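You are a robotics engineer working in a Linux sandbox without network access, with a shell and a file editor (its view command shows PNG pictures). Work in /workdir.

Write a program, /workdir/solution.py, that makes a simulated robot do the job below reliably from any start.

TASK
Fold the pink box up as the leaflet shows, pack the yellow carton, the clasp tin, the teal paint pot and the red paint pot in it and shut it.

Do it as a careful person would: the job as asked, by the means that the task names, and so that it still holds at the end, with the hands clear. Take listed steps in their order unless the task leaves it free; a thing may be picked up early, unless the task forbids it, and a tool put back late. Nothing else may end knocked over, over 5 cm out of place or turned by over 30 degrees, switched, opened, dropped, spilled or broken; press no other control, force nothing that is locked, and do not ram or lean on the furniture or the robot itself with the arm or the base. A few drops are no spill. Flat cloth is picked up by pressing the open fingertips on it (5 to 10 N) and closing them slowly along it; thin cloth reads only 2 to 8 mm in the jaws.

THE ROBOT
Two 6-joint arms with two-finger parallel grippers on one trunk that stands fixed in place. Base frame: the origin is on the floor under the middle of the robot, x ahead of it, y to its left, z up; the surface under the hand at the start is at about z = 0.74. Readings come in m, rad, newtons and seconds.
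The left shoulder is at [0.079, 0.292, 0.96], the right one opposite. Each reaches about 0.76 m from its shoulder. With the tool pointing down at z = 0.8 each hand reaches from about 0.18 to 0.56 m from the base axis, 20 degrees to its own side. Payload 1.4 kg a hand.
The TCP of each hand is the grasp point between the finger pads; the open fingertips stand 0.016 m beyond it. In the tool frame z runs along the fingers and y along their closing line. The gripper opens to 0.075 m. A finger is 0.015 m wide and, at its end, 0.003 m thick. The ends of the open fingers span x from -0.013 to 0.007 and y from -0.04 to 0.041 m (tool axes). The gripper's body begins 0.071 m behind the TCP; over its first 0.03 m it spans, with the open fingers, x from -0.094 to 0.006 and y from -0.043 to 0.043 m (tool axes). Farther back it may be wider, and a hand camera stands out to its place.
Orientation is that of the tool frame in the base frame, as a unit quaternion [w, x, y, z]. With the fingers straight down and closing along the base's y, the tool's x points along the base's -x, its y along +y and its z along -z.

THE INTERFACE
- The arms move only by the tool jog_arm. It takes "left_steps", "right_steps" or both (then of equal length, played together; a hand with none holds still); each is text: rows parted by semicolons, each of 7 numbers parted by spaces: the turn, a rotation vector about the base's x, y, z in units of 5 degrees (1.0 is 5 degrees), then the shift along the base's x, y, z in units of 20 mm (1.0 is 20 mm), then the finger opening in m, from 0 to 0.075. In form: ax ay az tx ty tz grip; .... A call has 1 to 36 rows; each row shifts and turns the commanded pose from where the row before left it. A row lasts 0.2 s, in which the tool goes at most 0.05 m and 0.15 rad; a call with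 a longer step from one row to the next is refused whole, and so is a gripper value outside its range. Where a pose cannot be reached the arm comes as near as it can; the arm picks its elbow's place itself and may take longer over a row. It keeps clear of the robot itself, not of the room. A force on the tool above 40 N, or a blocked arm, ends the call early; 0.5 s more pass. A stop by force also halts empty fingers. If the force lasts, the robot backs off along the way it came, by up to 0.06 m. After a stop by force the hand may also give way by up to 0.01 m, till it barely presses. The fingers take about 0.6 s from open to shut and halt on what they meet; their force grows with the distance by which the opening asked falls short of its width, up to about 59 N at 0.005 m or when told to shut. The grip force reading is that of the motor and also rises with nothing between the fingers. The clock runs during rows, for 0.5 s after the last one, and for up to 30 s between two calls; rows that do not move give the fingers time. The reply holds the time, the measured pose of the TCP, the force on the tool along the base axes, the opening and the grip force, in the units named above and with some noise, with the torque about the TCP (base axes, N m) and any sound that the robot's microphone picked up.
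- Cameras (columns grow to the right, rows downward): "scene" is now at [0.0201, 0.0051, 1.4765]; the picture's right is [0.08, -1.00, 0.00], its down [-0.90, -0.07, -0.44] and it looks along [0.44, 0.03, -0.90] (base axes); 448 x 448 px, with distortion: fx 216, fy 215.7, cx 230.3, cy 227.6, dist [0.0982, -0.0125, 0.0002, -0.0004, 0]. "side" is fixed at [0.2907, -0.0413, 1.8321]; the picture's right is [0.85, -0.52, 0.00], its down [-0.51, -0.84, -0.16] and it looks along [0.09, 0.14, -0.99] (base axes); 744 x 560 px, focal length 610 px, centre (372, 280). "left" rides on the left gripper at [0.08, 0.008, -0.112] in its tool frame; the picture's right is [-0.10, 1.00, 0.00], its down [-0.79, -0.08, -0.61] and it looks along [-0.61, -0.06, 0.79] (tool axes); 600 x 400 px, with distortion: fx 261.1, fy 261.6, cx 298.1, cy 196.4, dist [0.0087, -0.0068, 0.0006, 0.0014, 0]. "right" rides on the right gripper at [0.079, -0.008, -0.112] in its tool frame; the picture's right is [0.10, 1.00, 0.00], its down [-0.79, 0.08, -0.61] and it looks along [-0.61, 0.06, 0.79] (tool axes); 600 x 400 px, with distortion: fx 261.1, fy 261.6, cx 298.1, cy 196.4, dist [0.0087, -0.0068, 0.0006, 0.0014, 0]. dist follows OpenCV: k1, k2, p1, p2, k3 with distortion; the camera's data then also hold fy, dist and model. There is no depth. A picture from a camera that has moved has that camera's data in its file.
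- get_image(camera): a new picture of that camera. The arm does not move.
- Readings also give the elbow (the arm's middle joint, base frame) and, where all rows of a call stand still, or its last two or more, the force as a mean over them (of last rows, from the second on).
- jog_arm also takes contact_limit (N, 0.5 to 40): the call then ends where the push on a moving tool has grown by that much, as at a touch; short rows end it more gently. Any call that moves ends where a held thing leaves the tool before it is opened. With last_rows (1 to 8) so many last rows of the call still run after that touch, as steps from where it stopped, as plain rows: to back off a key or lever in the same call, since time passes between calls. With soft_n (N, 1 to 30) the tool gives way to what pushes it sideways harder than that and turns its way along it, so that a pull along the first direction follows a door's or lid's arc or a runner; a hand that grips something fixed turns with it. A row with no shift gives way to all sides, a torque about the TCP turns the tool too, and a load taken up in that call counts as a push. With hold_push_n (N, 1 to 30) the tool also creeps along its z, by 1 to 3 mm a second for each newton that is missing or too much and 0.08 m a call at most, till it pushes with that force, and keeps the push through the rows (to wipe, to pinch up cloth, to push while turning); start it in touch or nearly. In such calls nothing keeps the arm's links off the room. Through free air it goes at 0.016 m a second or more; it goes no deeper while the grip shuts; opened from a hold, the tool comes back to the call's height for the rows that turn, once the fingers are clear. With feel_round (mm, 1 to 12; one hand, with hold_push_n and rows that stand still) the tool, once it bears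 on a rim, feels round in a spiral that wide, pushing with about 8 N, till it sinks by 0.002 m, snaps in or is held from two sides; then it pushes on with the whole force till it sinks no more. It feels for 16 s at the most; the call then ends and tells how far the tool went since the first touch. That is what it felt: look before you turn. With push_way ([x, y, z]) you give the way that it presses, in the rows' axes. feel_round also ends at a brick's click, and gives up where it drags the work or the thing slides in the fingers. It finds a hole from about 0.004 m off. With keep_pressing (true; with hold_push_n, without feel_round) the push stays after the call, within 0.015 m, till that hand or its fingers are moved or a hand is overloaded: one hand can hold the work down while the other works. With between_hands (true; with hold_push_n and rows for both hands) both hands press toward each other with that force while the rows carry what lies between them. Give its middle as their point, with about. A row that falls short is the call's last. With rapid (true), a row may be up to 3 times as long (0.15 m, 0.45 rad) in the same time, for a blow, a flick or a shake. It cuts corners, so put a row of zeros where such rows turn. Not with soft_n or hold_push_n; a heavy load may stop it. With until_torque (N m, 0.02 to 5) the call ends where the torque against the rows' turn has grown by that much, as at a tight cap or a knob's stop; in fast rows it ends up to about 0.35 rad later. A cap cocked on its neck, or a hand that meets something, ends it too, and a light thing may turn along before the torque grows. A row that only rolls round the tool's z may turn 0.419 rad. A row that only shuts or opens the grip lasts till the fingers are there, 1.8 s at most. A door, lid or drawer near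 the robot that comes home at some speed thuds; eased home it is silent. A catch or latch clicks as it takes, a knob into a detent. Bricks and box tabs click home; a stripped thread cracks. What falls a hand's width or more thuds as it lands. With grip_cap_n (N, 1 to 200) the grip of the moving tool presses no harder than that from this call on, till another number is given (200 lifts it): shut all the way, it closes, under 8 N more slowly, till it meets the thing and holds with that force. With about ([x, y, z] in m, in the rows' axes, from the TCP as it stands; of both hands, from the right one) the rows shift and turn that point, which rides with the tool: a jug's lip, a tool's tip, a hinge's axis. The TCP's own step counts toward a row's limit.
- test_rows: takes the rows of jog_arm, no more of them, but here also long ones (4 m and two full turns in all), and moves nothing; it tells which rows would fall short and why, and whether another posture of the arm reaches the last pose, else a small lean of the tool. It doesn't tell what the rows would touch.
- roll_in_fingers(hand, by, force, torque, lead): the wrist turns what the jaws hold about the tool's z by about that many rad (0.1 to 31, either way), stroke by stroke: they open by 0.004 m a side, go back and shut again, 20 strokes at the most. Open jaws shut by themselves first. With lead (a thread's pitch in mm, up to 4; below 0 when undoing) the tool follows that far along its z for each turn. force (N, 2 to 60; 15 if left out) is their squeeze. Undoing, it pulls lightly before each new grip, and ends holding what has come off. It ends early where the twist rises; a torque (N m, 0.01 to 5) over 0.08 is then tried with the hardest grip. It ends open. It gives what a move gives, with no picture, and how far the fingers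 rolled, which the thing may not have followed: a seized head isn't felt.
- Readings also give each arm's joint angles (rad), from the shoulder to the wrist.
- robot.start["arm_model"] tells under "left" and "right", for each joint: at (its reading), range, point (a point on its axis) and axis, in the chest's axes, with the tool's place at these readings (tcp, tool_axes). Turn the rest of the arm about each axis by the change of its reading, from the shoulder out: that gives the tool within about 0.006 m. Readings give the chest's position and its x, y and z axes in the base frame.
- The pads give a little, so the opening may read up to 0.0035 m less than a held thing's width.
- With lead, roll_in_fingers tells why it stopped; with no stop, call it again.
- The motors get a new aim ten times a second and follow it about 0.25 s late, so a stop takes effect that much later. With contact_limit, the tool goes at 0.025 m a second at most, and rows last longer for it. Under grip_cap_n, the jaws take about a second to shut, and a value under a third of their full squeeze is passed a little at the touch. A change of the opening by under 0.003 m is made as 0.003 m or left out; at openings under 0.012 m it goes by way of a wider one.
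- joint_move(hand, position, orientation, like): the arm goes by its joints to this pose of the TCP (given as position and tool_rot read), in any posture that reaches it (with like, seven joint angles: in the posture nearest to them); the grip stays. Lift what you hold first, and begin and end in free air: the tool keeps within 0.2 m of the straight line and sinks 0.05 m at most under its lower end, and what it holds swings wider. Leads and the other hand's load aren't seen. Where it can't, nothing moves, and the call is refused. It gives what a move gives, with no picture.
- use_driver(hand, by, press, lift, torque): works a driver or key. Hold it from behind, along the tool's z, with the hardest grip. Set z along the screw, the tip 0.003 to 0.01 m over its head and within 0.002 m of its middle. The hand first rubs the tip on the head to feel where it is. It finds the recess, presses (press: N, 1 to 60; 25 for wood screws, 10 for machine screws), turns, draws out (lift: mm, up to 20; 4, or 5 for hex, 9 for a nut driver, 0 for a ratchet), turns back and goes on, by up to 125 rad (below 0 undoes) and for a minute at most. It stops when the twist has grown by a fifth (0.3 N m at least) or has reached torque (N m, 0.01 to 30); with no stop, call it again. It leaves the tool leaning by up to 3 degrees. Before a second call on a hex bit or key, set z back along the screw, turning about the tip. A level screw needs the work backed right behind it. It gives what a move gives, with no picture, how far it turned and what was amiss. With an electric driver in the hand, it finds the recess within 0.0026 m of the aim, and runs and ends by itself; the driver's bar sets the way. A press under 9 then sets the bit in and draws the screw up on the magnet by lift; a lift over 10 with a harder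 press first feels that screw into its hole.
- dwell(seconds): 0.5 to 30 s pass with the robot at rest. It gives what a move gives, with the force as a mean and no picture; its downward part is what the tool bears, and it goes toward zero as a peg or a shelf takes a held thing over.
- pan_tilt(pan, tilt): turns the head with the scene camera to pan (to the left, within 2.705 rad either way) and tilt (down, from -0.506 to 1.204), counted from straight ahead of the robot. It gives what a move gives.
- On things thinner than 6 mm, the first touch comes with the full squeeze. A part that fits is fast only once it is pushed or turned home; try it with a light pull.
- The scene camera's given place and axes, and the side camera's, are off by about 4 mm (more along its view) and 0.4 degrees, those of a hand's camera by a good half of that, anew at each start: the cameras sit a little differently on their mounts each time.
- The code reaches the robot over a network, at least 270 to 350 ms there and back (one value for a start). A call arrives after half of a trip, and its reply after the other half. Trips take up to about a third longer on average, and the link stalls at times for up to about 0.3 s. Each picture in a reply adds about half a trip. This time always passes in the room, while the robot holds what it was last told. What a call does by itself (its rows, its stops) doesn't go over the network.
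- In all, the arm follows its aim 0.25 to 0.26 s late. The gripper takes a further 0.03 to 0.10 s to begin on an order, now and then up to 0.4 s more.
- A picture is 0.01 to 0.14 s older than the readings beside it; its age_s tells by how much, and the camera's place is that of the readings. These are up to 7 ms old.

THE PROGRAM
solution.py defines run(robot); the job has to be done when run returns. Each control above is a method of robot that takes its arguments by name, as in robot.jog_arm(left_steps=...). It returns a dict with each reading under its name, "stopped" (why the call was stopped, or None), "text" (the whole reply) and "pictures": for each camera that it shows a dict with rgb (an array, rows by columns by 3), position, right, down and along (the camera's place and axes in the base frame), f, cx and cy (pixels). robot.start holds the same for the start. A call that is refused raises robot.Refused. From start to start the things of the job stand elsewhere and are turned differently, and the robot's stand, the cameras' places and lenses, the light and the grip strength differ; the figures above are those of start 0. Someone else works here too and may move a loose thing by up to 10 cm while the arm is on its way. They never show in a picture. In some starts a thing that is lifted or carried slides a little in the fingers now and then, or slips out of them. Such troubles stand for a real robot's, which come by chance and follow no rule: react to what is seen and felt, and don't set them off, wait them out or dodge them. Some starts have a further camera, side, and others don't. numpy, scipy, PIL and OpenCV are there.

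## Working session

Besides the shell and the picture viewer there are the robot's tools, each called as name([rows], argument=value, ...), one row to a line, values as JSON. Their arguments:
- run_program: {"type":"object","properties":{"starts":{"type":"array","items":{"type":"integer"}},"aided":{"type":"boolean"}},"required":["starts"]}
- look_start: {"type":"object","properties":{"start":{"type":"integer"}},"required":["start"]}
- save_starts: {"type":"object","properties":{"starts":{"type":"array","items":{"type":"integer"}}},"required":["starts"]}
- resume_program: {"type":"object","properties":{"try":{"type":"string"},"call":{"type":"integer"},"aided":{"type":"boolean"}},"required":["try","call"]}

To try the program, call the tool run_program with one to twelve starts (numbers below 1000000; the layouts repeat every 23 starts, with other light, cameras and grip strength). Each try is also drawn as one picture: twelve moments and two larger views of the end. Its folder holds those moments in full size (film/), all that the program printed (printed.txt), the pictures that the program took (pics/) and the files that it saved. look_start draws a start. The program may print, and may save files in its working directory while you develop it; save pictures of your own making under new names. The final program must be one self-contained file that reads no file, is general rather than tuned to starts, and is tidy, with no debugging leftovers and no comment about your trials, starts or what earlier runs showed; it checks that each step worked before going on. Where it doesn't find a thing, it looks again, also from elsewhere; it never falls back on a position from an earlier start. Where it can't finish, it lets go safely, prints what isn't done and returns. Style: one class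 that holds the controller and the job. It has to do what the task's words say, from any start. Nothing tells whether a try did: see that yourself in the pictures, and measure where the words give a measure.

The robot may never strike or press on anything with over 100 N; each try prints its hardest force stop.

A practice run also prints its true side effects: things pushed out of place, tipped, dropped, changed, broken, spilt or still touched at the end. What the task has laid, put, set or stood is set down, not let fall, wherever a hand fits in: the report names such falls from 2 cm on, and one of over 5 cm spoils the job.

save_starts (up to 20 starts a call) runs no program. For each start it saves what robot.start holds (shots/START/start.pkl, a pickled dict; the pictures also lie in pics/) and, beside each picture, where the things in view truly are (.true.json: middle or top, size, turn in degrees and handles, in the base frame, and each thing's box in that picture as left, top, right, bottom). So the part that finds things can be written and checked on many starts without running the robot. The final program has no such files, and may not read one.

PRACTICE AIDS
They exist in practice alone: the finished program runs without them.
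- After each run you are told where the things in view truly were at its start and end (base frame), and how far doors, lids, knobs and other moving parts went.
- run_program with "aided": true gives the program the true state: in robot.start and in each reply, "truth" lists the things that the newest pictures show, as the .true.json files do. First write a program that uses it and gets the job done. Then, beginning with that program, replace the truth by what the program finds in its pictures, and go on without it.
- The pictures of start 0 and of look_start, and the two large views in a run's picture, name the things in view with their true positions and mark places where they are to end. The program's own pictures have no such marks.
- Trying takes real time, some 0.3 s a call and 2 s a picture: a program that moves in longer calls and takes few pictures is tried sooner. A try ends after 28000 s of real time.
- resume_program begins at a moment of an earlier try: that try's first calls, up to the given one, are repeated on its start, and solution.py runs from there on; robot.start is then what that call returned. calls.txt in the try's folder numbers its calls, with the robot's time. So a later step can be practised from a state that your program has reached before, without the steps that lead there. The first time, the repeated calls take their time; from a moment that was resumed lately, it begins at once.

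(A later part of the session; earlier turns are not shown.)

```bash
cd /workdir; cat src/30_fold.py
```

```text
    # ------------------------------------------------------------------ working on the card

    def press(self, spots, force, others=None):
        """Sets each hand's shut fingertips on its point, with its tool axes, and bears down.

        Hands in `others` go to their aims meanwhile.
        """
        goals = {hand: self.tip_at(point + 10 * EZ, axes) for hand, (point, axes) in spots.items()}
        self.travel({**goals, **(others or {})})
        self.settle(*goals, *(others or {}), within=1.5)
        self.move({hand: [self.tip_at(point, axes), self.tip_at(point, axes), self.tip_at(point, axes, force=-force * EZ)]
                   for hand, (point, axes) in spots.items()}, speed=40)

    def let_go(self, *hands, rise=60.0):
        self.move({hand: [self.shifted(hand, 0 * EZ), self.shifted(hand, 8 * EZ), self.shifted(hand, rise * EZ)]
                   for hand in hands})

    def release(self, hand, grip):
        """Opens the fingers and rises from what they held."""
        self.go(hand, self.shifted(hand, 0 * EZ))
        self.go(hand, self.shifted(hand, 0 * EZ, grip=grip), grip_cap_n=200)
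        self.go(hand, self.shifted(hand, 70 * EZ))

    def pitch_for(self, point):
        """How far forward a hand has to point to work at a place."""
        return float(np.clip((point[0] - 440) / 4, 0, 35))

    @staticmethod
    def pivot(place):
        """The middle of the flat blank."""
        return flat(place) + about(EZ, place[2]) @ EY * PIVOT

    def on_stroke(self, start, end, part):
        """The blank's place part of the way from one place to another."""
        yaw = start[2] + part * wrap(end[2] - start[2])
        return flat((1 - part) * self.pivot(start) + part * self.pivot(end) - self.pivot((0, 0, yaw)), yaw)

    def next_stroke(self, place):
        """Where one stroke takes the blank: first to its station, and only there round."""
        goal = self.stations()[0]
        swing = wrap(goal[2] - place[2])
        most = 15 if np.linalg.norm(self.pivot(goal) - self.pivot(place)) > 30 else 48
        yaw = place[2] + np.clip(swing, -most, most)
        return flat(self.pivot(goal) - self.pivot((0, 0, yaw)), yaw)

    def slide(self, goal):
        """One stroke that draws the flat blank to a place, with a fingertip of each hand on it.

        The fingertips stand as far apart as they can, or they would slip instead of turning it.
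        """
        parts = np.linspace(0, 1, 11)
        places = [self.on_stroke(self.place, goal, part) for part in parts]
        tracks = [np.array([flat(place, CARD) + about(EZ, place[2]) @ flat(hold) for place in places]) for hold in HOLDS]

        def stance(hand, track):
            return self.stance(hand, EY, 12 * SIDE[hand], 10 + self.pitch_for(track.max(0)))

        def usable(hand, track):
            aims = [self.tip_at(point, stance(hand, track)) for point in track[::5]]
            return track[:, 0].min() > 325 and all(
                self.slack(hand, aim) > 0.15 and self.clearance(aim) > 4 for aim in aims)

        def drawing(hand, track):
            heading = unit(np.gradient(track, axis=0))
            return [self.tip_at(point, stance(hand, track), force=12 * (0.55 * way - EZ)) for point, way in zip(track, heading)]

        pairs = itertools.product(*([track for track in tracks if usable(hand, track)] for hand in SIDE))
        pairs = [pair for pair in pairs if (pair[0] - pair[1])[:, 1].min() > 100]
        if not pairs:
            raise Stuck("the hands cannot reach the blank")
        pair = dict(zip(SIDE, max(pairs, key=lambda pair: (
            min(np.linalg.norm(pair[0][0] - pair[1][0]), 300) - np.max(pair, initial=500) / 3))))
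        self.press({hand: (track[0], stance(hand, track)) for hand, track in pair.items()}, 12)
        self.move({hand: drawing(hand, track) for hand, track in pair.items()}, speed=60)
        self.let_go(*SIDE)
        self.place = goal

    def lay_blank(self):
        """Brings the flat blank to its station, with the lid away from the robot."""
        for _ in range(10):
            off = self.place - self.stations()[0]
            if -6 < off[0] < 18 and abs(off[1]) < 16 and abs(wrap(off[2])) < 6:
                return
            self.slide(self.next_stroke(self.place))
            self.look(0, 20)
        raise Stuck("the blank could not be laid straight")

    def crease(self, name):
        """Middle of the crease of a panel whose parent lies flat, and the way out from it."""
        panel = PANELS[name]
        return self.spot(*panel.crease, CARD / 2), self.way(*panel.out)

    def on_arc(self, name, radius, angle):
        """The point of a panel's underside at a distance from its crease, and the way it folds there."""
        middle, out = self.crease(name)
        cos, sin = polar(angle)
        normal = EZ * cos - out * sin
        return middle + radius * (out * cos + EZ * sin) - CARD / 2 * normal, normal

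    def start_side(self, hand, raised):
        """Starts a side's crease: one hand holds the side down, the other lifts the card by its far edge.

        An edge that lies flat is held by friction alone, so it is first lifted just a little. After
        that it stays off the table (it is `raised`), and the finger gets under it.
        """
        middle, out = self.crease(hand + " side")
        lifter, span = OTHER[hand], 218.5

        def lifting(angle, back=0.0, push=0.0, down=0.0, tilt=4.0):
            cos, sin = polar(angle)
            along = EZ * sin - out * cos
            return self.tip_at(middle + (span + back) * along - 0.5 * EZ, self.stance(lifter, -out, tilt),
                               75, -out, -push * along - down * EZ)

        def carrying(angle):
            under = np.interp(angle, (5, 45), (0, 14)) + np.interp(angle, (0, 10), (2, 11 if raised else 4))
            return lifting(angle, -under, np.interp(angle, (5, 25), (5, 2)), tilt=np.interp(angle, (0, 15), (12, 30)))

        ready = lifting(0, 6)._replace(tcp=lifting(0, 6).tcp + 8 * EZ)
        self.press({hand: (middle + 13 * out + CARD / 2 * EZ, self.stance(hand, out, 15))}, 28, {lifter: ready})
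        for _ in range(0 if raised else 4):
            self.go(lifter, lifting(0, 6), lifting(0, 6, 0, 8), lifting(0, 2, 4, 8), lifting(0, 0, 8, 8),
                    lifting(0, 0, 11.5, 8), lifting(0, 0, 10.5, 4),
                    *(lifting(angle, 0, 10.5) for angle in (0.5, 1, 3, 7, 12, 17, 22)), speed=28)
            held = np.linalg.norm(self.tip(lifter, -out) - middle) > span - 15
            self.go(lifter, *(lifting(angle, 0, 7) for angle in (16, 10, 6, 3) if held),
                    lifting(3 if held else 20, 12), ready, speed=100)
            if held:
                break
        self.go(lifter, lifting(0, 6, tilt=10), lifting(0, 6, 0, 5, 10), lifting(0, 2, 4, 5, 10), lifting(0, 0, 7, 4, 10),
                *map(carrying, (1, 3, 6, 10, 15)), speed=50)
        self.go(lifter, *map(carrying, np.linspace(20, 50, 7)), speed=80)
        self.go(lifter, *map(carrying, np.linspace(45, 14, 6)), speed=150)
        self.move({hand: [self.shifted(hand, 0 * EZ), self.shifted(hand, 30 * EZ)],
                   lifter: [*(lifting(angle, -5, 1, tilt=30) for angle in (10, 6, 3)), lifting(2, 14, tilt=30)]}, speed=100)

    def hold_floor(self, hand, force):
        """Holds the box down by its floor, off its middle on the hand's own side."""
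        side = SIDE[hand]
        self.press({hand: (self.spot(-32 * side, 0, CARD), self.stance(hand, self.way(-side, 0), 18))}, force)

    def raise_side(self, hand):
        """Folds a started side well past upright with a finger from underneath, so that it springs back to it."""
        name, goal = hand + " side", 151
        (middle, out), rest = self.crease(name), self.folds[name]

        def pushing(radius, angle, push=4.5):
            point, normal = self.on_arc(name, radius, angle)
            return self.tip_at(flat(point, max(point[2], 3)), self.stance(hand, out, 42), 30, out, push * normal)

        self.park(hand)
        self.hold_floor(OTHER[hand], 20)
        if rest < 30:
            start = pushing(55.5, 0, 0)
            self.travel({hand: start._replace(tcp=start.tcp + 5 * EZ)})
            self.settle(hand, within=1.5)
            self.go(hand, start, pushing(36.5, 0, 0)._replace(force=-2 * out - EZ), speed=30)
            self.go(hand, *(pushing(35.5, angle, 3.2) for angle in range(10, 71, 10)), speed=40)
            self.go(hand, pushing(37.5, 45, 0), pushing(43.5, 20, 0), pushing(49.5, 10, 0), speed=60)
            rest = 30
        else:
            self.travel({hand: pushing(55.5, max(rest - 50, 10), 0)})
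        self.go(hand, pushing(29.5, max(rest - 40, 10), 0),
                *(pushing(29.5, angle) for angle in np.arange(goal, rest - 5, -12)[::-1]), speed=40)
        offset = self.tip(hand, out) - middle
        if np.degrees(np.arctan2(offset[2], offset @ out)) < goal - 5:
            self.settle(hand)
        self.go(hand, *(pushing(33.5, angle, 0) for angle in np.arange(goal - 15, 69, -15)), speed=60)
        self.let_go(*SIDE)
        self.folds[name] = 81

    def fold_sides(self):
        sides = [hand + " side" for hand in SIDE]
        for attempt in range(4):
            for hand in SIDE:
                if self.folds[hand + " side"] < 8:
                    self.start_side(hand, raised=self.folds[OTHER[hand] + " side"] >= 8)
                    self.folds[hand + " side"] = 15
            self.let_go(*SIDE)
            self.look(0, 0, *sides)
            if min(self.folds[name] for name in sides) >= 8:
                break
        else:
            raise Stuck("the side walls could not be lifted off the table")
        self.repeat("the side walls", {hand + " side": (72, partial(self.raise_side, hand)) for hand in SIDE})

    def repeat(self, what, steps, v=0.0):
        """Does the step for each panel, and again for those that are then seen short of their least angle."""
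        for _ in range(4):
            short = [name for name, (least, _) in steps.items() if self.folds[name] < least]
            if not short:
                return
            for name in short:
                steps[name][1]()
            self.look(0, v, *steps)
        if any(self.folds[name] < least for name, (least, _) in steps.items()):
            raise Stuck(f"{what} would not stay folded")

    def fold_ear(self, hand, end):
        """Sweeps an ear round with one finger and pinches it against its side wall.

        The fingertip starts low and far out on the ear, or the side wall would lean in and jam it.
        """
        side, holder = SIDE[hand], OTHER[hand]
        inward = self.way(side, 0)

        def finger(a, b, tilt, pitch, roll, grip, push=(0, 0), z=24):
            axes = about(EZ, side * roll) @ self.stance(hand, -inward, tilt, pitch)
            point = self.spot(side * (a - 86.5), (68.2 + b) * (1 if end == "back" else -1), z)
            return self.tip_at(point, axes, grip, inward, self.way(side * push[0], push[1]))

        if end == "front":
            sweep = [finger(-28, 52, 25, 0, 0, 0), finger(-8, 52, 25, 0, 10, 0), finger(16, 48, 25, 0, 40, 0, (1, 0)),
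                     finger(36, 34, 20, 3, 45, 20, (0.5, 1)), finger(44, 14, 5, 10, 15, 64, (0, 1.5), 26),
                     finger(36, -6, 0, 10, 0, 58, (-0.5, 1.5), 26), finger(26, -14, 0, 10, 0, 36, (-1, 1))]
            pinch = finger(17, -16, 0, 10, 0, 21)
        else:
            sweep = [finger(-28, 42, 30, 0, 0, 0), finger(-6, 42, 30, 0, 0, 0), finger(16, 40, 30, 0, 0, 0, (1, 0)),
                     finger(32, 26, 25, 0, 0, 20, (0.5, -1)), finger(37, 4, 8, 0, 0, 60, (0, -1.5)),
                     finger(32, -16, 0, 0, 0, 54, (-0.5, -1.5)), finger(26, -25, 0, 0, 0, 36, (-1, -1))]
            pinch = finger(17, -27, 0, 0, 0, 21)
        if not self.aim[holder].force.any():
            self.park(hand)
            self.hold_floor(holder, 15)
        self.travel({hand: sweep[0]}, over=85)
        self.settle(hand, within=1.5)
        for aim in sweep[1:]:
            self.go(hand, aim, speed=60)
        self.go(hand, pinch, pinch, pinch, speed=30)
        back = [aim._replace(force=np.zeros(3)) for aim in sweep[:3:-1]]
        self.go(hand, *back, back[-1]._replace(tcp=back[-1].tcp + 45 * EZ), speed=80)
        self.folds[f"{hand} {end} ear"] = 80

    def fold_ears(self):
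        self.repeat("the ears", {f"{hand} {end} ear": (66, partial(self.fold_ear, hand, end))
                                 for hand in ("right", "left") for end in ("front", "back")})

    def grasp_side(self, hand, pitch=0.0):
        """Takes the side wall on the hand's own side between the fingers."""
        side = SIDE[hand]
        self.park(OTHER[hand])
        for _ in range(3):
            aim = self.tip_at(self.spot(-86.5 * side, 20, 14), self.stance(hand, self.way(side, 0), 0, pitch), 44)
            self.travel({hand: aim})
            self.settle(hand, within=1.5)
            self.go(hand, aim._replace(grip=0), grip_cap_n=30)
            if np.linalg.norm(self.true_pose(hand)[0] - aim.tcp) < 8:
                return
            self.release(hand, 44)
            self.look(0, 0)
        raise Stuck("the side wall could not be taken")

    def carry(self, hand, goal):
        """Draws the box that the hand holds over the table to another place."""
        aim, change = self.shifted(hand, 0 * EZ), goal - self.place
        change[2] = wrap(change[2])
        aims = []
        for part in np.linspace(0.1, 1, 10):
            swing = about(EZ, part * change[2])
            aims.append(aim._replace(tcp=flat(self.place + part * change) + swing @ (aim.tcp - flat(self.place)),
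                                     axes=swing @ aim.axes))
        self.go(hand, *aims, speed=80)
        self.settle(hand, within=1.5)
        self.place = self.place + change

    def at_front(self, hand, v, z, tilt, grip=0.0, force=(0, 0)):
        """The aim of the hand that works the front wall, by its finger on the lid's side."""
        back = self.way(0, 1)
        upright = np.column_stack([self.way(-SIDE[hand], 0), SIDE[hand] * back, -EZ])
        axes = about(self.way(1, 0), tilt) @ about(back, -15 * SIDE[hand]) @ upright
        point = self.spot(-SIDE[hand] * np.interp(v, (-150, -60), (22, 38)), v, z)
        return self.tip_at(point, axes, grip, back, self.way(0, *force))

    def roll_front(self, hand):
        """Raises the front wall and rolls the inner wall over the ears.

        The other hand holds a side wall. It lifts the box first, so that a finger gets under the edge.
        """
        holder = OTHER[hand]
        hold, finger = self.shifted(holder, 0 * EZ), partial(self.at_front, hand)

        def raising(angle):
            cos, sin = polar(angle)
            radius = np.interp(angle, (5, 25, 80), (92, 84, 79))
            return finger(-74 - radius * cos, 1 + radius * sin, np.interp(angle, (5, 40), (30, 38)),
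                          np.interp(angle, (40, 80), (0, 34)), (2.5, 1.5 * cos))

        self.travel({hand: finger(-179, 12, 30)})
        self.settle(hand, within=1.5)
        self.go(holder, hold._replace(tcp=hold.tcp + 55 * EZ), speed=60)
        self.go(hand, finger(-176, 8, 30), finger(-165, 8, 30, 0, (2, 0)), speed=30)
        self.move({hand: [raising(angle) for angle in np.linspace(7, 22, 9)],
                   holder: [hold._replace(tcp=hold.tcp + rise * EZ) for rise in np.linspace(48, 0, 8)]
                   + [hold._replace(force=-15 * EZ)]}, speed=60)
        for angle in 35, 50, 65, 80, 92:
            self.go(hand, raising(angle), speed=60)
        for step in [(-54, 81, 38, 38, (4, -2)), (-38, 70, 38, 44, (4, -4)), (-32, 52, 33, 50, (4, -6)),
                     (-35, 32, 20, 41, (4, -9)), (-42, 16, 6, 30, (4, -10)), (-43, 6, 0, 28, (3, -6)),
                     (-43, 6, 0, 28, (3, 0))]:
            self.go(hand, finger(*step), speed=50)

    def latch(self, hand):
        """Squeezes the double wall and slides down it, which sets the tabs in their slots; then presses them home."""
        finger, self.clicks = partial(self.at_front, hand), 0
        for force in 14, 20, 26:
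            for aim in finger(-50, 10, 0, 20, (2, 0)), finger(-60, 15, 0):
                self.go(hand, aim, speed=40, grip_cap_n=200)
            self.go(hand, finger(-60, 15, 0), grip_cap_n=8)
            self.go(hand, finger(-60, 11, 0, 0, (0, -14)), speed=10)
            self.go(hand, finger(-60, 12, 0), grip_cap_n=200)
            self.go(hand, finger(-38, 12, 0, 56))
            self.go(hand, finger(-38, 62, 0, 56))
            if self.clicks < 2:
                self.press({hand: (self.spot(-30 * SIDE[hand], -68, 48), self.stance(hand, self.way(-SIDE[hand], 0), 10))}, force)
                self.let_go(hand, rise=30)
            if self.clicks >= 2:
                return self.let_go(hand)
            self.travel({hand: finger(-38, 62, 0, 56)})
            self.go(hand, finger(-38, 12, 0, 56), speed=60)

    def fold_front(self):
        """Makes the double front wall; the left hand still holds the tray afterwards."""
        self.grasp_side("left")
        self.carry("left", self.stations()[1])
        self.folds["left side"] = 90
        self.glance("right", 20, -40)
        self.roll_front("right")
        self.latch("right")
        self.folds.update(TRAY)
        if self.clicks < 2:
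            raise Stuck("the tabs of the inner wall did not snap in")

    def tip_tray(self, hand, angle):
        """Tips the held tray over its back edge, so that the table starts the back wall's crease."""
        hold, edge = self.shifted(hand, 0 * EZ), self.spot(0, 71.5)

        def tipped(by):
            swing = about(self.way(1, 0), -by)
            return hold._replace(tcp=edge + swing @ (hold.tcp - edge), axes=swing @ hold.axes, force=-by / 12 * EZ)

        self.go(hand, hold, grip_cap_n=200)
        self.go(hand, *map(tipped, np.linspace(0, angle, 7)), tipped(angle), speed=40)
        self.go(hand, *map(tipped, np.linspace(angle, 0, 7)), speed=60)
        self.folds["back wall"] = 14

    def on_panel(self, name, u, v, folds):
        """A point in the middle of a panel's card and its inward normal, when the box is folded this far."""
        axes, shift = (part[list(PANELS).index(name)] for part in self.frames(self.place, {**self.folds, **folds}))
        return shift + axes @ (u, v, 0), axes[:, 2]

    def fold_lid_part(self, hand, name, goal, stand):
        """Folds a wing or the flap: a finger goes under the hovering lid, which the other hand then holds down."""
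        holder, (middle, out) = OTHER[hand], self.crease(name)
        axes, hover = self.stance(hand, out, 42, self.pitch_for(middle)), self.folds["back wall"]
        holding = self.stance(holder, -out, 20, 10 + self.pitch_for(middle))

        def pushing(angle, push=0.0, radius=27.0):
            point, normal = self.on_arc(name, radius, angle)
            return self.tip_at(flat(point, max(point[2], 3)), axes, np.interp(angle, (20, 70), (70, 26)), out, push * normal)

        def pressing(wall, force=0.0):
            point, normal = self.on_panel("lid", *stand, {"back wall": wall, "lid": 0})
            return self.tip_at(point + CARD / 2 * normal, holding, force=-force * EZ)

        self.park(*SIDE)
        self.travel({hand: pushing(0, radius=66), holder: pressing(hover + 10)})
        self.settle(hand, holder, within=1.5)
        self.go(hand, pushing(0, radius=29), speed=80)
        self.go(holder, *map(pressing, np.linspace(hover, 0, 4)), pressing(0, 22), speed=40)
        for angles in (15, 30, 45), (60, 75, 90):
            self.go(hand, *(pushing(angle, 5.5) for angle in angles), speed=25)
            self.settle(hand, within=4)
        self.go(hand, *(pushing(angle, 2 + angle / 25) for angle in range(105, goal + 1, 15)), speed=40)
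        if goal == 180:
            self.go(hand, *[pushing(goal, 18)] * 12)
        self.go(hand, *(pushing(angle, radius=30) for angle in np.arange(goal - 15, goal / 2 - 25, -15)), speed=60)
        self.go(holder, pressing(0), pressing(hover / 2), pressing(hover + 5), speed=80)
        self.let_go(*SIDE)
        self.folds[name] = goal / 2

    def fold_lid(self):
        """Starts the back wall, folds the wings upright and the flap half way, where it stays springy."""
        self.park("right")
        self.tip_tray("left", 48)
        self.carry("left", self.stations()[2])
        self.release("left", 44)
        self.look(0, 40, "back wall")
        self.repeat("the wings", {hand + " wing": (82, partial(self.fold_lid_part, hand, hand + " wing", 180,
                                                               (-12 * SIDE[hand], 185))) for hand in ("right", "left")}, 110)
        self.grasp_side("left", 20)
        self.carry("left", self.stations()[3])
        self.release("left", 44)
        self.look(0, 100, "back wall")
        self.repeat("the flap", {"flap": (35, partial(self.fold_lid_part, "right", "flap", 105, (0, 185)))}, 190)

    def swing_lid(self, hand):
        """Swings the lid over while the other hand steadies the tray, till the jaws straddle its back corner."""
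        holder, back = OTHER[hand], self.way(0, 1)

        def pushing(wall, lid, along, force=1.5, lean=42.0, grip=0.0):
            point, normal = self.on_panel("lid", 0, 116.6 + along, {"back wall": wall, "lid": lid})
            point = point - (CARD / 2 + 1) * normal
            return self.tip_at(flat(point, max(point[2], 5)), self.stance(hand, back, lean, 12), grip, -back, force * normal)

        self.park(*SIDE)
        self.press({holder: (self.spot(0, -66, 48), self.stance(holder, -back, 55, 10))}, 10, {hand: pushing(0, 0, 175, 0)})
        self.go(hand, pushing(0, 0, 128, 0), pushing(22, 3, 126), pushing(36, 7, 124), pushing(55, 11, 122),
                pushing(72, 11, 120), pushing(90, 11, 118), pushing(90, 30, 112), pushing(90, 45, 100, 2, 35),
                pushing(90, 56, 84, 2, 25), pushing(90, 63, 66, 3, 18), speed=80)
        self.go(hand, pushing(90, 63, 66, 3, 18, 75), pushing(90, 64, 64, 3, 30, 75), self.straddling(hand, 25), speed=60)
        self.settle(hand, within=2)
        self.go(holder, self.shifted(holder, 0 * EZ), self.shifted(holder, self.way(0, -34, 14)),
                self.shifted(holder, self.way(0, -50, 40)), speed=60)

    def straddling(self, hand, gape, push=0.0, down=3.0):
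        """The aim with one finger high on the back wall and the other on the lid, which gapes by this angle."""
        back = self.way(0, 1)
        return self.tip_at(self.spot(0, 72, 32), self.stance(hand, back, 12 + 0.95 * gape, 12), 75, back, -push * back - down * EZ)

    def tuck_flap(self, hand):
        """Bends the springy flap in behind the front wall, while the other hand backs the box and holds the lid."""
        backer, back, rest = OTHER[hand], self.way(0, 1), self.folds["flap"]
        axes = self.stance(hand, -back, 48, 10)

        def guiding(gape, angle):
            point, normal = self.on_panel("flap", 0, 272, {"back wall": 90, "lid": 90 - gape, "flap": angle})
            push = np.clip(0.17 * (angle - rest), 0, 8)
            return self.tip_at(point - (CARD / 2 - 0.27 * push) * normal, axes, 30, -back, push * normal)

        def both(*steps, speed):
            aims = [guiding(*step) for step in steps]
            self.move({hand: aims, backer: [self.straddling(backer, min(25, gape + 2), 0.6 * aim.force @ back)
                                            for (gape, _), aim in zip(steps, aims)]}, speed=speed)

        ready = guiding(33, rest)
        self.go(hand, ready._replace(tcp=ready.tcp - 35 * back), ready, speed=80)
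        self.settle(hand, within=1.5)
        both((27, rest + 2), (24, 64), (23, 78), speed=40)
        both((22, 95), (21, 111), speed=40)
        self.settle(hand, backer, within=2)
        both((17, 111), (14, 107), (11.5, 102), speed=25)
        self.settle(hand, within=2.5)
        self.move({backer: [self.straddling(backer, 8, 3, 8), self.straddling(backer, 3, 0, 8)],
                   hand: [self.shifted(hand, self.way(0, -10, 2)), self.shifted(hand, self.way(0, -35, 14))]}, speed=20)
        self.press({hand: (self.spot(0, -45, 47.6), self.stance(hand, -back, 30, 10))}, 8)
        self.go(backer, self.shifted(backer, self.way(0, 8, 4)), self.shifted(backer, self.way(0, 20, 60)))
        self.let_go(hand)
        self.folds.update(SHUT)
```

```bash
cd /workdir; cat src/40_things.py src/50_job.py; cat devlib.py ed.py
```

```text
    # ------------------------------------------------------------------ the table

    @staticmethod
    def read_map(cells, points):
        index = np.round((points[..., :2] - MAP_LOW) / CELL).astype(int).clip(0, np.array(cells.shape) - 1)
        return cells[index[..., 0], index[..., 1]]

    @staticmethod
    def distance(mask):
        """For each cell of the map, how far it is from a mask."""
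        return CELL * ndimage.distance_transform_edt(~mask)

    @staticmethod
    def cells():
        return np.stack(np.meshgrid(*map(np.arange, MAP_LOW, MAP_HIGH, (CELL, CELL)), indexing="ij"), -1)

    def covered(self, outlines):
        """The cells of the map that lie under these outlines."""
        return self.paint(self.cells().shape[:2], [(outline[:, :2] - MAP_LOW) / CELL for outline in outlines]) > 0

    def bare_table(self, picture):
        """The cells that are table with nothing on it but the blank and the things found so far."""
        _, colours = self.plan_view(picture, MAP_LOW, MAP_HIGH, CELL)
        logs = cv2.GaussianBlur(np.log(colours + 8), (0, 0), 0.8)
        bare = ((np.hypot(*np.gradient(logs, axis=(0, 1))).max(-1) < 0.025)
                & (logs.mean(-1) > np.median(logs[50:120].mean(-1)) - 0.55))
        bare |= self.distance(self.covered(self.panels(self.place, self.folds))) < 18
        for name, place in self.things.items():
            bare |= self.gap(name, place, self.cells()) < 34
        labels = ndimage.label(ndimage.binary_opening(bare, iterations=2))[0]
        return (labels > 0) & (np.bincount(labels.ravel())[labels] > 2500)

    def bridged(self, mask, gap):
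        """A mask with its narrow gaps filled."""
        return self.distance(self.distance(mask) > gap / 2) > gap / 2

    # ------------------------------------------------------------------ the things to pack

    def likeness(self, picture, name, places, margin):
        """How clearly the picture shows a thing, by its edges and its colour, at each place (x, y, turn).

        Colours are compared at `margin` to either side of its top rim and of the near part of its foot.
        """
        thing, normals = THINGS[name], polar(np.arange(0, 360, 15)).T
        rim = normals * thing.width / 2
        if thing.length != thing.width:
            half = np.array([thing.length, thing.width]) / 2
            corners, runs, normals = self.sides(half * [(1, 1), (-1, 1), (-1, -1), (1, -1)])
            rim = np.concatenate([corners + part * runs for part in np.linspace(0.1, 0.9, 6)])
            normals = np.tile(normals, (6, 1))
        cos, sin = polar(places[:, 2:])[..., None]
        rim, normals = (cos * part + sin * part[:, ::-1] * (-1, 1) for part in (rim, normals))
        rim = rim + places[:, None, :2]
        near = ((picture["eye"][:2] - rim) * normals).sum(-1) > 0

        def colours(out, z):
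            points = np.dstack([rim + out * normals, np.broadcast_to(z, near.shape)])
            return np.log(self.sample(picture, self.project(picture, points)) + 8)

        def edge(inside, outside):
            step = np.linalg.norm(inside - outside, axis=-1)
            return step / (step + 0.15) * (np.minimum(inside, outside).max(-1) > 2.2)

        top = colours(-margin, thing.height)
        edges = edge(top, colours(margin, thing.height)).mean(1) + 0.5 * (
            near * edge(colours(-margin, 0), colours(margin, 0))).sum(1) / near.sum(1).clip(1)
        contrast = top - colours(margin + 6, np.where(near, 0, thing.height))
        tint = (contrast @ np.transpose(thing.tints)).min(-1).clip(-1, 1).mean(1)
        return edges / 1.5 * tint.clip(thing.shape if "q" in picture else 0)

    def match(self, picture, name, middle, reach, finest, odds=None):
        """The place within reach of `middle` where a thing shows best, and how well.

        The search goes from coarse steps to `finest` and leaves out the places of the other things.
        """
        def grid(half, step, swing, yaw_step):
            return np.array(list(itertools.product(*(step * np.arange(-(h // step), h // step + 1) for h in half),
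                                                   np.arange(-swing, swing + 1, yaw_step) if oblong else [0])))

        oblong, step = THINGS[name].length != THINGS[name].width, 4.0
        places = flat(middle) + grid(np.broadcast_to(reach, 2), 1.5 * step, 80, 20)
        if odds is not None:
            places = places[self.read_map(odds, places) > 0.4]
        for other, place in self.things.items():
            if other != name:
                places = places[self.gap(other, place, places) > 10]
        while len(places):
            score = np.concatenate([self.likeness(picture, name, part, max(step, finest))
                                    for part in np.array_split(places, len(places) // 20000 + 1)])
            if odds is not None:
                score *= self.read_map(odds, places)
            best = np.argsort(-score)
            if step < 0.6:
                return places[best[0]], score[best[0]]
            step /= 2
            places = (places[best[:int(10 * step), None]] + grid((2 * step,) * 2, step, 4 * step, 2 * step)).reshape(-1, 3)
        return None, 0.0

    def find_things(self, picture):
        """Finds the things that are not packed yet in a picture from the head; tells whether all showed."""
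        self.things = {name: self.things[name] for name in self.packed}
        bare = self.bare_table(picture) if self.table is None else self.table
        odds = (ndimage.uniform_filter(bare.astype(float), 50, mode="nearest") / 0.6).clip(0, 1)
        for _ in range(len(THINGS) - len(self.packed)):
            found = {name: self.match(picture, name, (470, 0), (290, 520), 4.0, odds)
                     for name in THINGS if name not in self.things}
            name = max(found, key=lambda name: found[name][1])
            self.scores = {**getattr(self, "scores", {}), name: found[name][1]}
            if found[name][1] < 0.3:
                return False
            self.things[name] = found[name][0]
        return True

    @staticmethod
    def gripping(name, place, pitch, lift=0.0, spare=22.0):
        """The aim that takes a thing at a place (x, y, heading of the hand's camera from it)."""
        camera = flat(polar(place[2]))
        axes = about(np.cross(EZ, camera), pitch) @ np.column_stack([camera, np.cross(camera, EZ), -EZ])
        return Aim(flat(place, max(15.5, THINGS[name].height - 11) + lift) - axes @ (-3, 0, 7), axes, THINGS[name].width + spare, np.zeros(3))

    @staticmethod
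    def gap(name, place, points):
        """How far points are from the outline of a thing, seen from above."""
        thing = THINGS[name]
        local = np.abs((points[..., :2] - place[:2]) @ about(EZ, place[2])[:2, :2])
        if thing.length == thing.width:
            return np.linalg.norm(local, axis=-1) - thing.width / 2
        beyond = local - (thing.length / 2, thing.width / 2)
        return np.linalg.norm(beyond.clip(0), axis=-1) + beyond.max(-1).clip(None, 0)

    def raised_card(self):
        """Points on the edges of the box that stand above the table."""
        points = self.carried(self.frames(self.place, self.folds), *self.rims[:2])
        return points[points[:, 2] > 6]

    def clearance(self, aim, card=np.zeros((0, 3)), but=None):
        """How far the gripper stays from the robot, from raised card and from all things but one."""
        corners = GRIPPER + (0, aim.grip / 2, FINGER_END)
        points = aim.tcp + np.vstack([corners, corners * (1, -1, 1)]) @ aim.axes.T
        apart = points[:, None] - card
        gaps = [points[:, 0] - TRUNK_FRONT + 3 * (points[:, 2] - TRUNK_TOP).clip(0),
                np.hypot(points[:, 0] - 60, np.abs(points[:, 1]) - 300) - SHOULDER_RADIUS,
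                np.maximum(np.hypot(apart[..., 0], apart[..., 1]), apart[..., 2]).min(1, initial=99) - 4]
        gaps += [np.maximum(self.gap(name, place, points), points[:, 2] - THINGS[name].height)
                 for name, place in self.things.items() if name != but]
        return np.min(gaps)

    def best_grasp(self, name, place, pitches):
        """The heading and pitch in which a thing at this place is taken most easily, and how easily (1: well)."""
        thing, card = THINGS[name], self.raised_card()
        home = np.degrees(np.arctan2(300 * SIDE[thing.hand] - place[1], 60 - place[0]))
        grasps = []
        for heading in place[2] + np.arange(0, 360, 15 if thing.length == thing.width else 180):
            for pitch in pitches:
                aims = [self.gripping(name, (*place[:2], heading), pitch, lift) for lift in (0, 55)]
                ease = min(1, min(self.slack(thing.hand, aim) for aim in aims) / 0.15, self.clearance(aims[0], card, name) / 15)
                grasps.append((ease - abs(pitch - 22) / 200 - abs(wrap(heading - home)) / 900, wrap(heading), pitch, ease))
        return max(grasps)[1:]

    def seek_things(self):
        """Looks for the things from the head, and again with the head turned if one does not show."""
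        if not any(self.find_things(self.overview(pan)) for pan in (0, -0.4, 0.4)):
            raise Stuck("not all of the things can be seen")

    def take(self, name, pitches):
        """Closes in on a thing till two looks agree, and grips it. Gives the pitch, or None if that failed."""
        thing, hand = THINGS[name], THINGS[name].hand
        self.park(OTHER[hand])
        for look in range(5):
            expected = self.things[name]
            heading, pitch, ease = self.best_grasp(name, expected, pitches)
            if ease < 0:
                return None
            hover = self.gripping(name, (*expected[:2], heading), pitch, 45 if look else 60)
            self.travel({hand: hover}, over=self.headroom(hand, hover))
            self.settle(hand, within=1.5)
            place, score = self.match(self.shoot(hand), name, expected, 80, 1.3)
            moved = np.linalg.norm(place[:2] - expected[:2])
            self.note("seen", name, place, score, moved)
            if score < (0.3 if moved < 12 else 0.53):
                break
            self.things[name] = np.array([*place[:2], place[2] if thing.length != thing.width else heading])
            if look and moved < 3:
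                place[2] = heading + wrap(self.things[name][2] - heading, 180)
                aim = self.gripping(name, place, pitch)
                if (self.go(hand, aim._replace(tcp=aim.tcp + 36 * EZ), aim, speed=80)
                        and self.go(hand, aim._replace(grip=0), grip_cap_n=18) and self.holds(name)):
                    self.things[name] = place
                    return pitch
                self.release(hand, aim.grip)
                break
        self.seek_things()
        return None

    def holds(self, name):
        return abs(self.opening(THINGS[name].hand) + 1 - THINGS[name].width) < 4

    def headroom(self, hand, goal):
        """How high a hand has to travel: low for a short way, else over all that stands on the table."""
        return 60 if np.linalg.norm(goal.tcp - self.aim[hand].tcp) < 40 else 125

    def put(self, name, pitch, goal, floor=0.0, beside=np.zeros(3)):
        """Carries the gripped thing low over what is in the way and sets it down; tells whether that worked."""
        hand, start, card = THINGS[name].hand, self.things[name], self.raised_card()
        base = np.array([60, 300 * SIDE[hand]])
        homes = [np.degrees(np.arctan2(*(base - place[:2])[::-1])) for place in (start, goal)]
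        swing = wrap(homes[1] - homes[0]) + wrap(goal[2] - homes[1]) - wrap(start[2] - homes[0])
        parts = np.linspace(0, 1, 3 + int(np.linalg.norm(goal[:2] - start[:2]) / 25 + abs(swing) / 20))
        places = start + parts[:, None] * (*(goal + beside - start)[:2], swing)
        lifts = [max(30, card[self.gap(name, place, card) < 35, 2].max(initial=0),
                     *(THINGS[other].height for other in self.things if other != name)) + 11 for place in places]
        aims = [self.gripping(name, place, pitch, lift)._replace(grip=0) for place, lift in zip(places, lifts)]
        down = self.gripping(name, goal, pitch, floor, 9)
        done = self.go(hand, *aims, speed=140, laden=True) and self.holds(name)
        if done:
            self.settle(hand, within=1.2)
            lowering = [down._replace(tcp=down.tcp + shift, grip=0) for shift in (beside + 10 * EZ, 0)]
            done = self.go(hand, *lowering, speed=60, laden=True) and self.holds(name)
            self.settle(hand, within=1.5)
        self.release(hand, down.grip if done else 75)
        self.things[name] = goal
        if not done:
            self.seek_things()
        return done

    def stations(self):
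        return [np.add(station.place, (0, self.lane, 0)) for station in STATIONS.values()]

    def swept(self):
        """The cells that the box and the hands beside it pass over during the whole job."""
        strokes = [self.place]
        while len(strokes) < 8:
            strokes.append(self.next_stroke(strokes[-1]))
        outlines = []
        for start, end in zip(strokes, strokes[1:]):
            outlines += [panel for part in np.linspace(0, 1, 7) for panel in self.panels(self.on_stroke(start, end, part), {})]
        places = self.stations()
        for start, end, station in zip([places[0], *places], places, STATIONS.values()):
            outlines += [panel for place in np.linspace(start, end, 13) for panel in self.panels(place, station.folds)]
            left, right, near, far = station.room
            outlines.append(flat(end) + np.array([(left, near, 0), (right, near, 0), (right, far, 0), (left, far, 0)])
                            @ about(EZ, end[2]).T)
        return self.covered(outlines)

    def choose_lane(self):
        """Puts the work in the middle of the free stretch of the table, as far as both hands reach there."""
        free = self.table[55:105].all(0)
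        labels = ndimage.label(free)[0]
        widest = np.flatnonzero(labels == np.bincount(labels[free]).argmax())
        self.lane = float(np.clip(MAP_LOW[1] + CELL * widest.mean() + 30, -35, 40))

    def spare_place(self, name, pitch, swept):
        """The nearest place off the box's way, on bare table, from which a thing is easy to take again."""
        thing, cells = THINGS[name], self.cells()
        room = np.minimum(self.distance(swept) - 22, self.distance(~self.table) - 12)
        for other, place in self.things.items():
            if other != name:
                room = np.minimum(room, self.gap(other, place, cells) - 30)
        reach = np.linalg.norm(cells - (60, 300 * SIDE[thing.hand]), axis=-1)
        cost = (np.linalg.norm(cells - self.things[name][:2], axis=-1) + 3 * (reach - 480).clip(0)
                + 3 * (290 - reach).clip(0) + 1e3 * (SIDE[thing.hand] * (cells[..., 1] - self.lane) < 0)
                + 8 * (thing.length / 2 + 10 - room).clip(0))
        cost[room < thing.width / 2] = np.inf
        for index in np.argsort(cost[::3, ::3], axis=None)[:300]:
            place = flat(cells[::3, ::3].reshape(-1, 2)[index], 0)
            heading, _, ease = self.best_grasp(name, place, (pitch,))
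            if ease > 0.5 and self.best_grasp(name, place, PACKING_PITCHES)[2] > 0.7:
                return flat(place, heading)
        raise Stuck(f"there is no room to put the {name} aside")

    def put_aside(self, name, swept):
        pitch = self.take(name, ALL_PITCHES)
        if pitch is not None:
            self.put(name, pitch, self.spare_place(name, pitch, swept))

    def clear_the_way(self):
        """Puts those things aside that the box or the hands would meet."""
        swept = self.swept()
        for _ in range(12):
            in_way = [name for name, place in self.things.items() if self.gap(name, place, self.cells()[swept]).min() < 12]
            if not in_way:
                return
            self.put_aside(min(in_way, key=lambda name: (THINGS[name].hand, -THINGS[name].length)), swept)
        raise Stuck("the table could not be cleared for the box")

    def pack(self, name):
        """Sets a thing in its place in the box."""
        thing = THINGS[name]
        for _ in range(6):
            if self.best_grasp(name, self.things[name], PACKING_PITCHES)[2] < 0.4:
                self.put_aside(name, self.covered(self.panels(self.place, self.folds)))
                continue
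            self.look(0, 0)
            pitch = self.take(name, PACKING_PITCHES)
            slot = flat(self.spot(*thing.slot[:2]), self.place[2] + thing.slot[2])
            if pitch is not None and self.put(name, pitch, slot, CARD, self.way(thing.beside, 0)):
                self.packed.append(name)
                return
        raise Stuck(f"the {name} could not be put into the box")

    # ------------------------------------------------------------------ the job

    def survey(self):
        """Finds the blank and the things, and calibrates the hands on the blank."""
        for pan in 0, -0.3, 0.3:
            if self.find_box(self.overview(pan)) and self.calibrate():
                break
        else:
            raise Stuck("the blank cannot be seen")
        picture = self.overview()
        if not self.find_things(picture):
            self.seek_things()
        self.table = self.bridged(self.bare_table(picture), 36)
        self.choose_lane()

    def pack_all(self):
        self.seek_things()
        for name in THINGS:
            self.pack(name)

    def close(self):
        """Shuts the lid; it stays down by itself only with its flap inside the front wall."""
        self.look(0, 60)
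        for _ in range(3):
            self.swing_lid("right")
            self.tuck_flap("left")
            self.look(0, 0, "back wall", "lid", guesses=(SHUT, AJAR))
            if self.folds["back wall"] + self.folds["lid"] > 170:
                return
        raise Stuck("the lid would not stay shut")

    def steps(self):
        return [self.survey, self.clear_the_way, self.lay_blank, self.fold_sides, self.fold_ears,
                self.fold_front, self.fold_lid, self.pack_all, self.close]

    def note(self, *words):
        pass
"""development wrapper: builds box.py from src/, counts calls, prints truth, saves/restores state"""
import glob,pickle,os,sys,numpy as np,cv2,time,importlib.util
from PIL import Image
np.set_printoptions(precision=1,suppress=True,linewidth=220)
SRC=''.join(open(f).read() for f in sorted(glob.glob('/workdir/src/*.py')))
import types,linecache
box=types.ModuleType('box'); sys.modules['box']=box
linecache.cache['box.py']=(len(SRC),None,SRC.splitlines(True),'box.py')
exec(compile(SRC,'box.py','exec'),box.__dict__)
from box import *
AB={'left side':'LS','right side':'RS','left front ear':'LFE','right front ear':'RFE','left back ear':'LBE','right back ear':'RBE','front wall':'FW','wall top':'WT','inner wall':'IW','back wall':'BW','lid':'LID','left wing':'LW','right wing':'RW','flap':'FL'}
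_LOG=[None]
def log(*a):
    if _LOG[0] is None: _LOG[0]=open('log.txt','w')
    print(*a,file=_LOG[0],flush=True)
class Proxy:
    watch=False
    def __init__(s,robot): s.r=robot; s.start=robot.start; s.n=0; s.T={}; s.Refused=robot.Refused; s.note(robot.start); s.t=robot.start['t']; s.said=None
    def note(s,r):
        t=r.get('truth') or []
        s.fresh=t['things'] if isinstance(t,dict) else t
        for x in s.fresh:
            o=s.T.get(x['name'])
            if o and s.watch and x['name'] in list(THINGS)+['pink box'] and np.linalg.norm(np.subtract(o['centre'],x['centre']))>0.02: log('   !! #%d %s moved %s -> %s'%(s.n,x['name'],o['centre'],x['centre']))
        for x in s.fresh: s.T[x['name'].replace('pink box ','').replace('lid wing','wing').replace('lid flap','flap')]=x
    def __getattr__(s,k):
        def f(**kw):
            r=getattr(s.r,k)(**kw); s.n+=1; s.note(r); s.t=r.get('t',s.t); s.last=r
            ex=[l for l in r['text'].split('\n') if l and not l.startswith(('t:','left_','right_','chest','head','left joints','right joints','stops so far'))]
            if ex and k!='get_image': log('   >> #%d'%s.n,' | '.join(ex)[:260])
            return r
        return f
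class Dev(BoxPacker):
    def __init__(s,robot):
        p=Proxy(robot); s.log=[]; s.said={}; s.clicks=0
        if robot.start['t']>0.5:
            q=np.r_[robot.start['left_joint angles'],robot.start['right_joint angles']]
            fs=glob.glob('/workdir/states/%d_*.pkl'%round(robot.start['t']))+glob.glob('/workdir/states/%d_*.pkl'%(round(robot.start['t'])-1))
            d,f=min((np.abs(pickle.load(open(f,'rb'))['q']-q).max()-1e-12*os.path.getmtime(f),f) for f in fs)
            st=pickle.load(open(f,'rb')); s.__dict__.update(st['d']); p.n=st['n']; p.T={**st['T'],**p.T}; p.start=dict(robot.start,pictures=st['pics'])
            s.__dict__.setdefault('glare',dict.fromkeys(SIDE,0.0)); s.robot=p; s.reading=robot.start; s.rims=s.borders(); log('resumed',st['name'],'#',p.n,'dq %.4f'%d)
        else: super().__init__(p)
    def mark(s,name):
        s.said={}
        s.reading=s.robot.dwell(seconds=0.5)
        d={k:v for k,v in s.__dict__.items() if k not in('robot','reading','log','said')}
        pics={k:dict(v,rgb=np.broadcast_to(np.uint8(0),v['rgb'].shape)) for k,v in s.robot.start['pictures'].items()}
        pickle.dump(dict(d=d,n=s.robot.n,name=name,T=s.robot.T,pics=pics,q=np.r_[s.reading['left_joint angles'],s.reading['right_joint angles']]),open('/workdir/states/%d_%d.pkl'%(round(s.reading['t']),time.time_ns()),'wb'))
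        log('== MARK',name,'call',s.robot.n,'t%.0f'%s.robot.t,s.tr())
    def tr(s):
        now={x['name'] for x in s.robot.fresh}; T=s.robot.T
        o=' '.join('%s=%.0f'%(a,T[k]['now']) for k,a in AB.items() if k in T and T[k]['name'] in now and abs(T[k]['now']-s.said.get(k,0))>1.5)
        s.said.update({k:T[k]['now'] for k in AB if k in T and abs(T[k]['now']-s.said.get(k,0))>1.5})
        b=T.get('pink box')
        return o+(' | %.0f %.0f %.0f y%.0f t%s'%(*np.array(b['centre'])*1e3-ORIGIN,b['yaw'],b['tilt']) if b and 'pink box' in now else '')
    fine=()
    def move(s,paths,*a,**k):
        f=sys._getframe(1)
        while f.f_code.co_name in('go','insist'): f=f.f_back
        if f.f_code.co_name in s.fine and max(map(len,paths.values()))>1 and len(paths)==1:
            (h,aims),=paths.items()
            return all(s.move({h:[a]},**k) for i,a in enumerate(aims) if i==0 or a is not aims[i-1])
        ok=super().move(paths,*a,**k)
        names=[]; f=sys._getframe(1)
        while f and f.f_code.co_filename=='box.py': names.append('%s'%f.f_code.co_name); f=f.f_back
        names=[n for n in names if n not in('go','insist')]
        s.show(*paths,tag='<'.join(names[:3])+('' if ok else ' STOP'))
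        return ok
    def note(s,*w): log('   note',*[np.round(x,2) if isinstance(x,float) else x for x in w],*(['T',tplace(s,w[1])] if len(w)>1 and isinstance(w[1],str) and w[1] in s.robot.T and 'yaw' in s.robot.T[w[1]] else []))
    def measure(s,picture,names):
        ok=super().measure(picture,names); T=s.robot.T
        log('   LOOK #%d'%s.robot.n,'share %.2f'%ok,s.place,*(['err',s.place-tplace(s,'pink box')] if 'pink box' in T else []),' '.join('%s %.0f/%s'%(AB[k],s.folds[k],'%.0f'%T[k]['now'] if k in T else '?') for k in names))
        return ok
    def loc(s,p): return about(EZ,-s.place[2])@(p-flat(s.place))
    def show(s,*hands,tag='',finger=None):
        o=[]
        for h in hands:
            o.append('%s tip %s err %s F %s w%.0f'%(h[0],s.loc(s.tip(h,finger)),about(EZ,-s.place[2])@(s.true_pose(h)[0]-s.aim[h].tcp),np.round(about(EZ,-s.place[2])@s.reading[h+'_contact_force']).astype(int),s.opening(h)))
        log('#%d t%.0f %s'%(s.robot.n,s.robot.t,tag),*o,s.tr())
    def draw(s,picture,place,folds):
        im=picture['rgb'].copy(); _,_,px,_,lone=s.edges(picture,s.frames(place,folds))
        for u,l in zip(px,lone): cv2.circle(im,tuple(int(round(v)) for v in u),1,(0,200,0) if l else (0,0,255),-1)
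        return im
    def shoot(s,camera):
        p=super().shoot(camera); s.last_pic=None
        pickle.dump(dict(pic={k:v for k,v in p.items() if k!='smooth'},place=s.place,folds=s.folds,T=s.robot.T,fresh=[x['name'] for x in s.robot.fresh],cam=camera,aim=s.aim),open('shot_%03d.pkl'%s.robot.n,'wb'))
        return p
def loadshot(f):
    d=pickle.load(open(f,'rb')); d['pic']['smooth']=cv2.GaussianBlur(d['pic']['rgb'].astype(np.float32),(0,0),0.7); return d
def bare():
    b=Dev.__new__(Dev); b.place=np.zeros(3); b.folds=dict.fromkeys(PANELS,0.0); b.rims=b.borders(); b.things={}; return b
def sheet(ims,cols=3,out='/workdir/v/m.png',scale=1):
    ims=[cv2.resize(i,(600,int(i.shape[0]*600/i.shape[1]))) if i.shape[1]!=600 else i for i in ims]; h=max(i.shape[0] for i in ims)
    ims=[np.pad(i,((0,h-i.shape[0]),(0,0),(0,0))) for i in ims]; ims+=[ims[0]*0]*(-len(ims)%cols)
    im=np.vstack([np.hstack(ims[i:i+cols]) for i in range(0,len(ims),cols)])
    Image.fromarray(cv2.resize(im,None,fx=scale,fy=scale,interpolation=cv2.INTER_AREA)).save(out)
def relocate(d,name,hand,to):
    """dev only: move an item by truth"""
    t=d.robot.T[name]; p=np.array(t['centre'])*1e3-ORIGIN; h=t['size'][2]*1e3; w=t['size'][1]*1e3
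    base=np.array([60,300*SIDE[hand],0]); rad=unit(flat(p-base)); pitch=np.clip((np.linalg.norm(flat(p-base))-440)/5,0,38)
    out=about(EZ,t['yaw'])@EY if 'carton' in name else np.cross(EZ,rad)
    R=d.stance(hand,out,0,pitch); a=d.tip_at(flat(p,5),R,min(75,w+24))
    if pitch>5: a=a._replace(tcp=flat(p,max(h/2,17)))
    d.travel({hand:a._replace(tcp=a.tcp+30*EZ)}); d.settle(hand,within=2); d.go(hand,a,speed=80)
    g=a._replace(grip=0); d.go(hand,g,grip_cap_n=15); w2=d.opening(hand)
    to=flat(to,a.tcp[2]); b=g._replace(tcp=to+1*EZ,axes=d.stance(hand,EY,0,pitch))
    d.travel({hand:b._replace(tcp=to+12*EZ)},over=80); d.go(hand,b,speed=40); d.go(hand,b._replace(grip=min(75,w+20)),grip_cap_n=200); d.let_go(hand)
    print(name,'w %.1f'%w2,'->',d.robot.T[name]['centre'],d.robot.T[name]['tilt'])
def lk(d,hand,u,v,folds,**k):
    n=d.look(hand,u,v,folds,**k); print('look',n,d.place,{AB[k]:round(d.folds[k]) for k in folds},'T:',d.tr())
P0=np.array([[104,7,-145],[105,-20,-146],[82,-20,-133],[-2,15,-59],[3,-53,-62],[3,53,-62],[-88,52,-87],[-94,-55,-80],[6,-59,-114],[6,59,-114],[-69,47,-148],[-94,-55,-120],[0,0,0]],float)
def margin(aim,hand='right'):
    P=P0.copy(); P[4:10,1]+=np.sign(P[4:10,1])*aim.grip/75*17
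    if hand=='left': P[:,1]*=-1
    W=aim.tcp+(P+(0,0,16))@aim.axes.T
    return (W[:,0]-157+np.clip(W[:,2]-124,0,None)*3).min()
def state(pat):
    st=pickle.load(open(sorted(glob.glob('/workdir/states/%s_*.pkl'%pat))[-1],'rb')); b=bare(); b.__dict__.update(st['d']); return b

def tplace(d,name):
    t=d.robot.T[name]; return np.array([t['centre'][0]*1e3,t['centre'][1]*1e3,t['yaw']])

def play(robot,first=None,last=None,fine=()):
    import traceback
    d=Dev(robot); d.robot.watch=False; out=[]; d.fine=fine
    steps=d.steps(); names=[f.__name__ for f in steps]
    k=names.index(first) if first else (names.index(d.done)+1 if hasattr(d,'done') else 0)
    try:
        for f in steps[k:names.index(last)+1 if last else None]:
            f(); d.done=f.__name__; d.mark(f.__name__); out.append('%s#%d'%(f.__name__,d.robot.n))
        d.park(*SIDE)
    except Exception as e:
        log(traceback.format_exc()); out.append('FAIL#%d %s: %r'%(d.robot.n,f.__name__,e))
    print(*out,'t%.0f'%d.robot.t)
    return d
def sub(f,a,b,n=1):
    f={'h':'src/00_head.py','a':'src/10_arm.py','s':'src/20_see.py','f':'src/30_fold.py','t':'src/40_things.py','j':'src/50_job.py','d':'devlib.py'}.get(f,f)
    s=open(f).read(); assert a in s,(f,a); open(f,'w').write(s.replace(a,b) if n==0 else s.replace(a,b,n))
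def method(f,name,new):
    """replace a whole method (with its decorator)"""
    import re
    f={'h':'src/00_head.py','a':'src/10_arm.py','s':'src/20_see.py','f':'src/30_fold.py','t':'src/40_things.py','j':'src/50_job.py','d':'devlib.py'}.get(f,f)
    s=open(f).read()
    m=re.search(r'(    @staticmethod\n)?    def %s\(.*?(?=\n\n    (?:def |@|# -)|\n\n\n|\n*\Z)'%name,s,re.S); assert m,name
    new=new.strip('\n'); open(f,'w').write(s[:m.start()]+new+s[m.end()+(2 if not new else 0):])
```

View /workdir/start0/pics/000_scene.png

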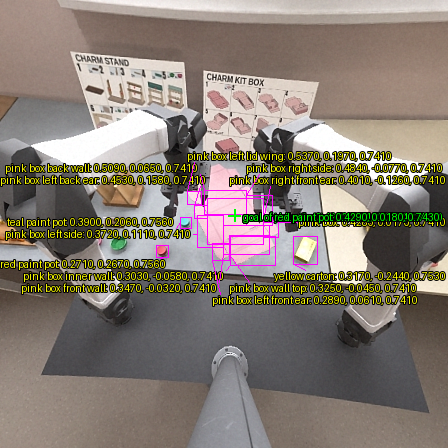

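```bash
cd /workdir; ls runs | tail -30; ls runs/053_start41 runs/048_start41 2>/dev/null | head -30; cat runs/048_start41/printed.txt | tail; du -sh runs states; df -h . | tail -1
```

```text
047_start26
047_start27
047_start29
047_start33
047_start35
047_start38
047_start39
047_start41
047_start43
047_start44
048_start23
048_start25
048_start27
048_start41
049_start25
050_start25
051_start41
052_start33
053_start23
053_start27
053_start29
053_start33
053_start35
053_start39
053_start43
053_start44
054_start43
055_start0
056_start29
057_start43
runs/048_start41:
calls.txt
film
film.png
log.txt
pics
printed.txt
shot_004.pkl
shot_007.pkl
shot_009.pkl
shot_011.pkl
shot_013.pkl
shot_015.pkl
shot_017.pkl
shot_019.pkl
shot_021.pkl
shot_024.pkl
shot_026.pkl
shot_028.pkl
shot_030.pkl
shot_032.pkl
shot_034.pkl
shot_036.pkl
shot_038.pkl
shot_042.pkl
shot_049.pkl
shot_051.pkl
shot_065.pkl
shot_067.pkl
shot_085.pkl
survey#44 clear_the_way#77 lay_blank#96 fold_sides#163 fold_ears#216 fold_front#254 fold_lid#328 pack_all#421 close#448 t892
1.3G	runs
381M	states
/dev/vda        252G  3.2G   78G   4% /
```

```bash
cd /workdir; python - <<'EOF'
import glob,re,numpy as np
for f in sorted(glob.glob('runs/04[5-9]*/log.txt')+glob.glob('runs/05*/log.txt')):
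    prev=None; n=0
    for l in open(f):
        m=re.search(r'\| (-?\d+) (-?\d+) (-?\d+) y(-?\d+)',l)
        if not m or not l.startswith('#'): continue
        p=np.array([float(x) for x in m.groups()]); n+=1
        if prev is not None and 'travel' in l.split()[2] and np.linalg.norm(p[:2]-prev[:2])>8: print(f,l.split()[:3],prev,p)
        prev=p
EOF
sed -n 1,3p runs/053_start27/calls.txt; ls v | head -50
```

```text
runs/054_start43/log.txt ['#256', 't485', 'travel<park'] [409. -28.   1. -44.] [243. 194. 247. -91.]
1 2.1 s jog_arm
2 4.5 s jog_arm
3 5.9 s pan_tilt
a.png
b.png
c.png
cal0.pkl
cal0.png
cal1.pkl
cal1.png
cal2.pkl
cal2.png
m.png
map23.pkl
map25.pkl
map26.pkl
map27.pkl
map29.pkl
map33.pkl
map35.pkl
map38.pkl
map39.pkl
map41.pkl
map43.pkl
map44.pkl
o0.png
o1.png
```

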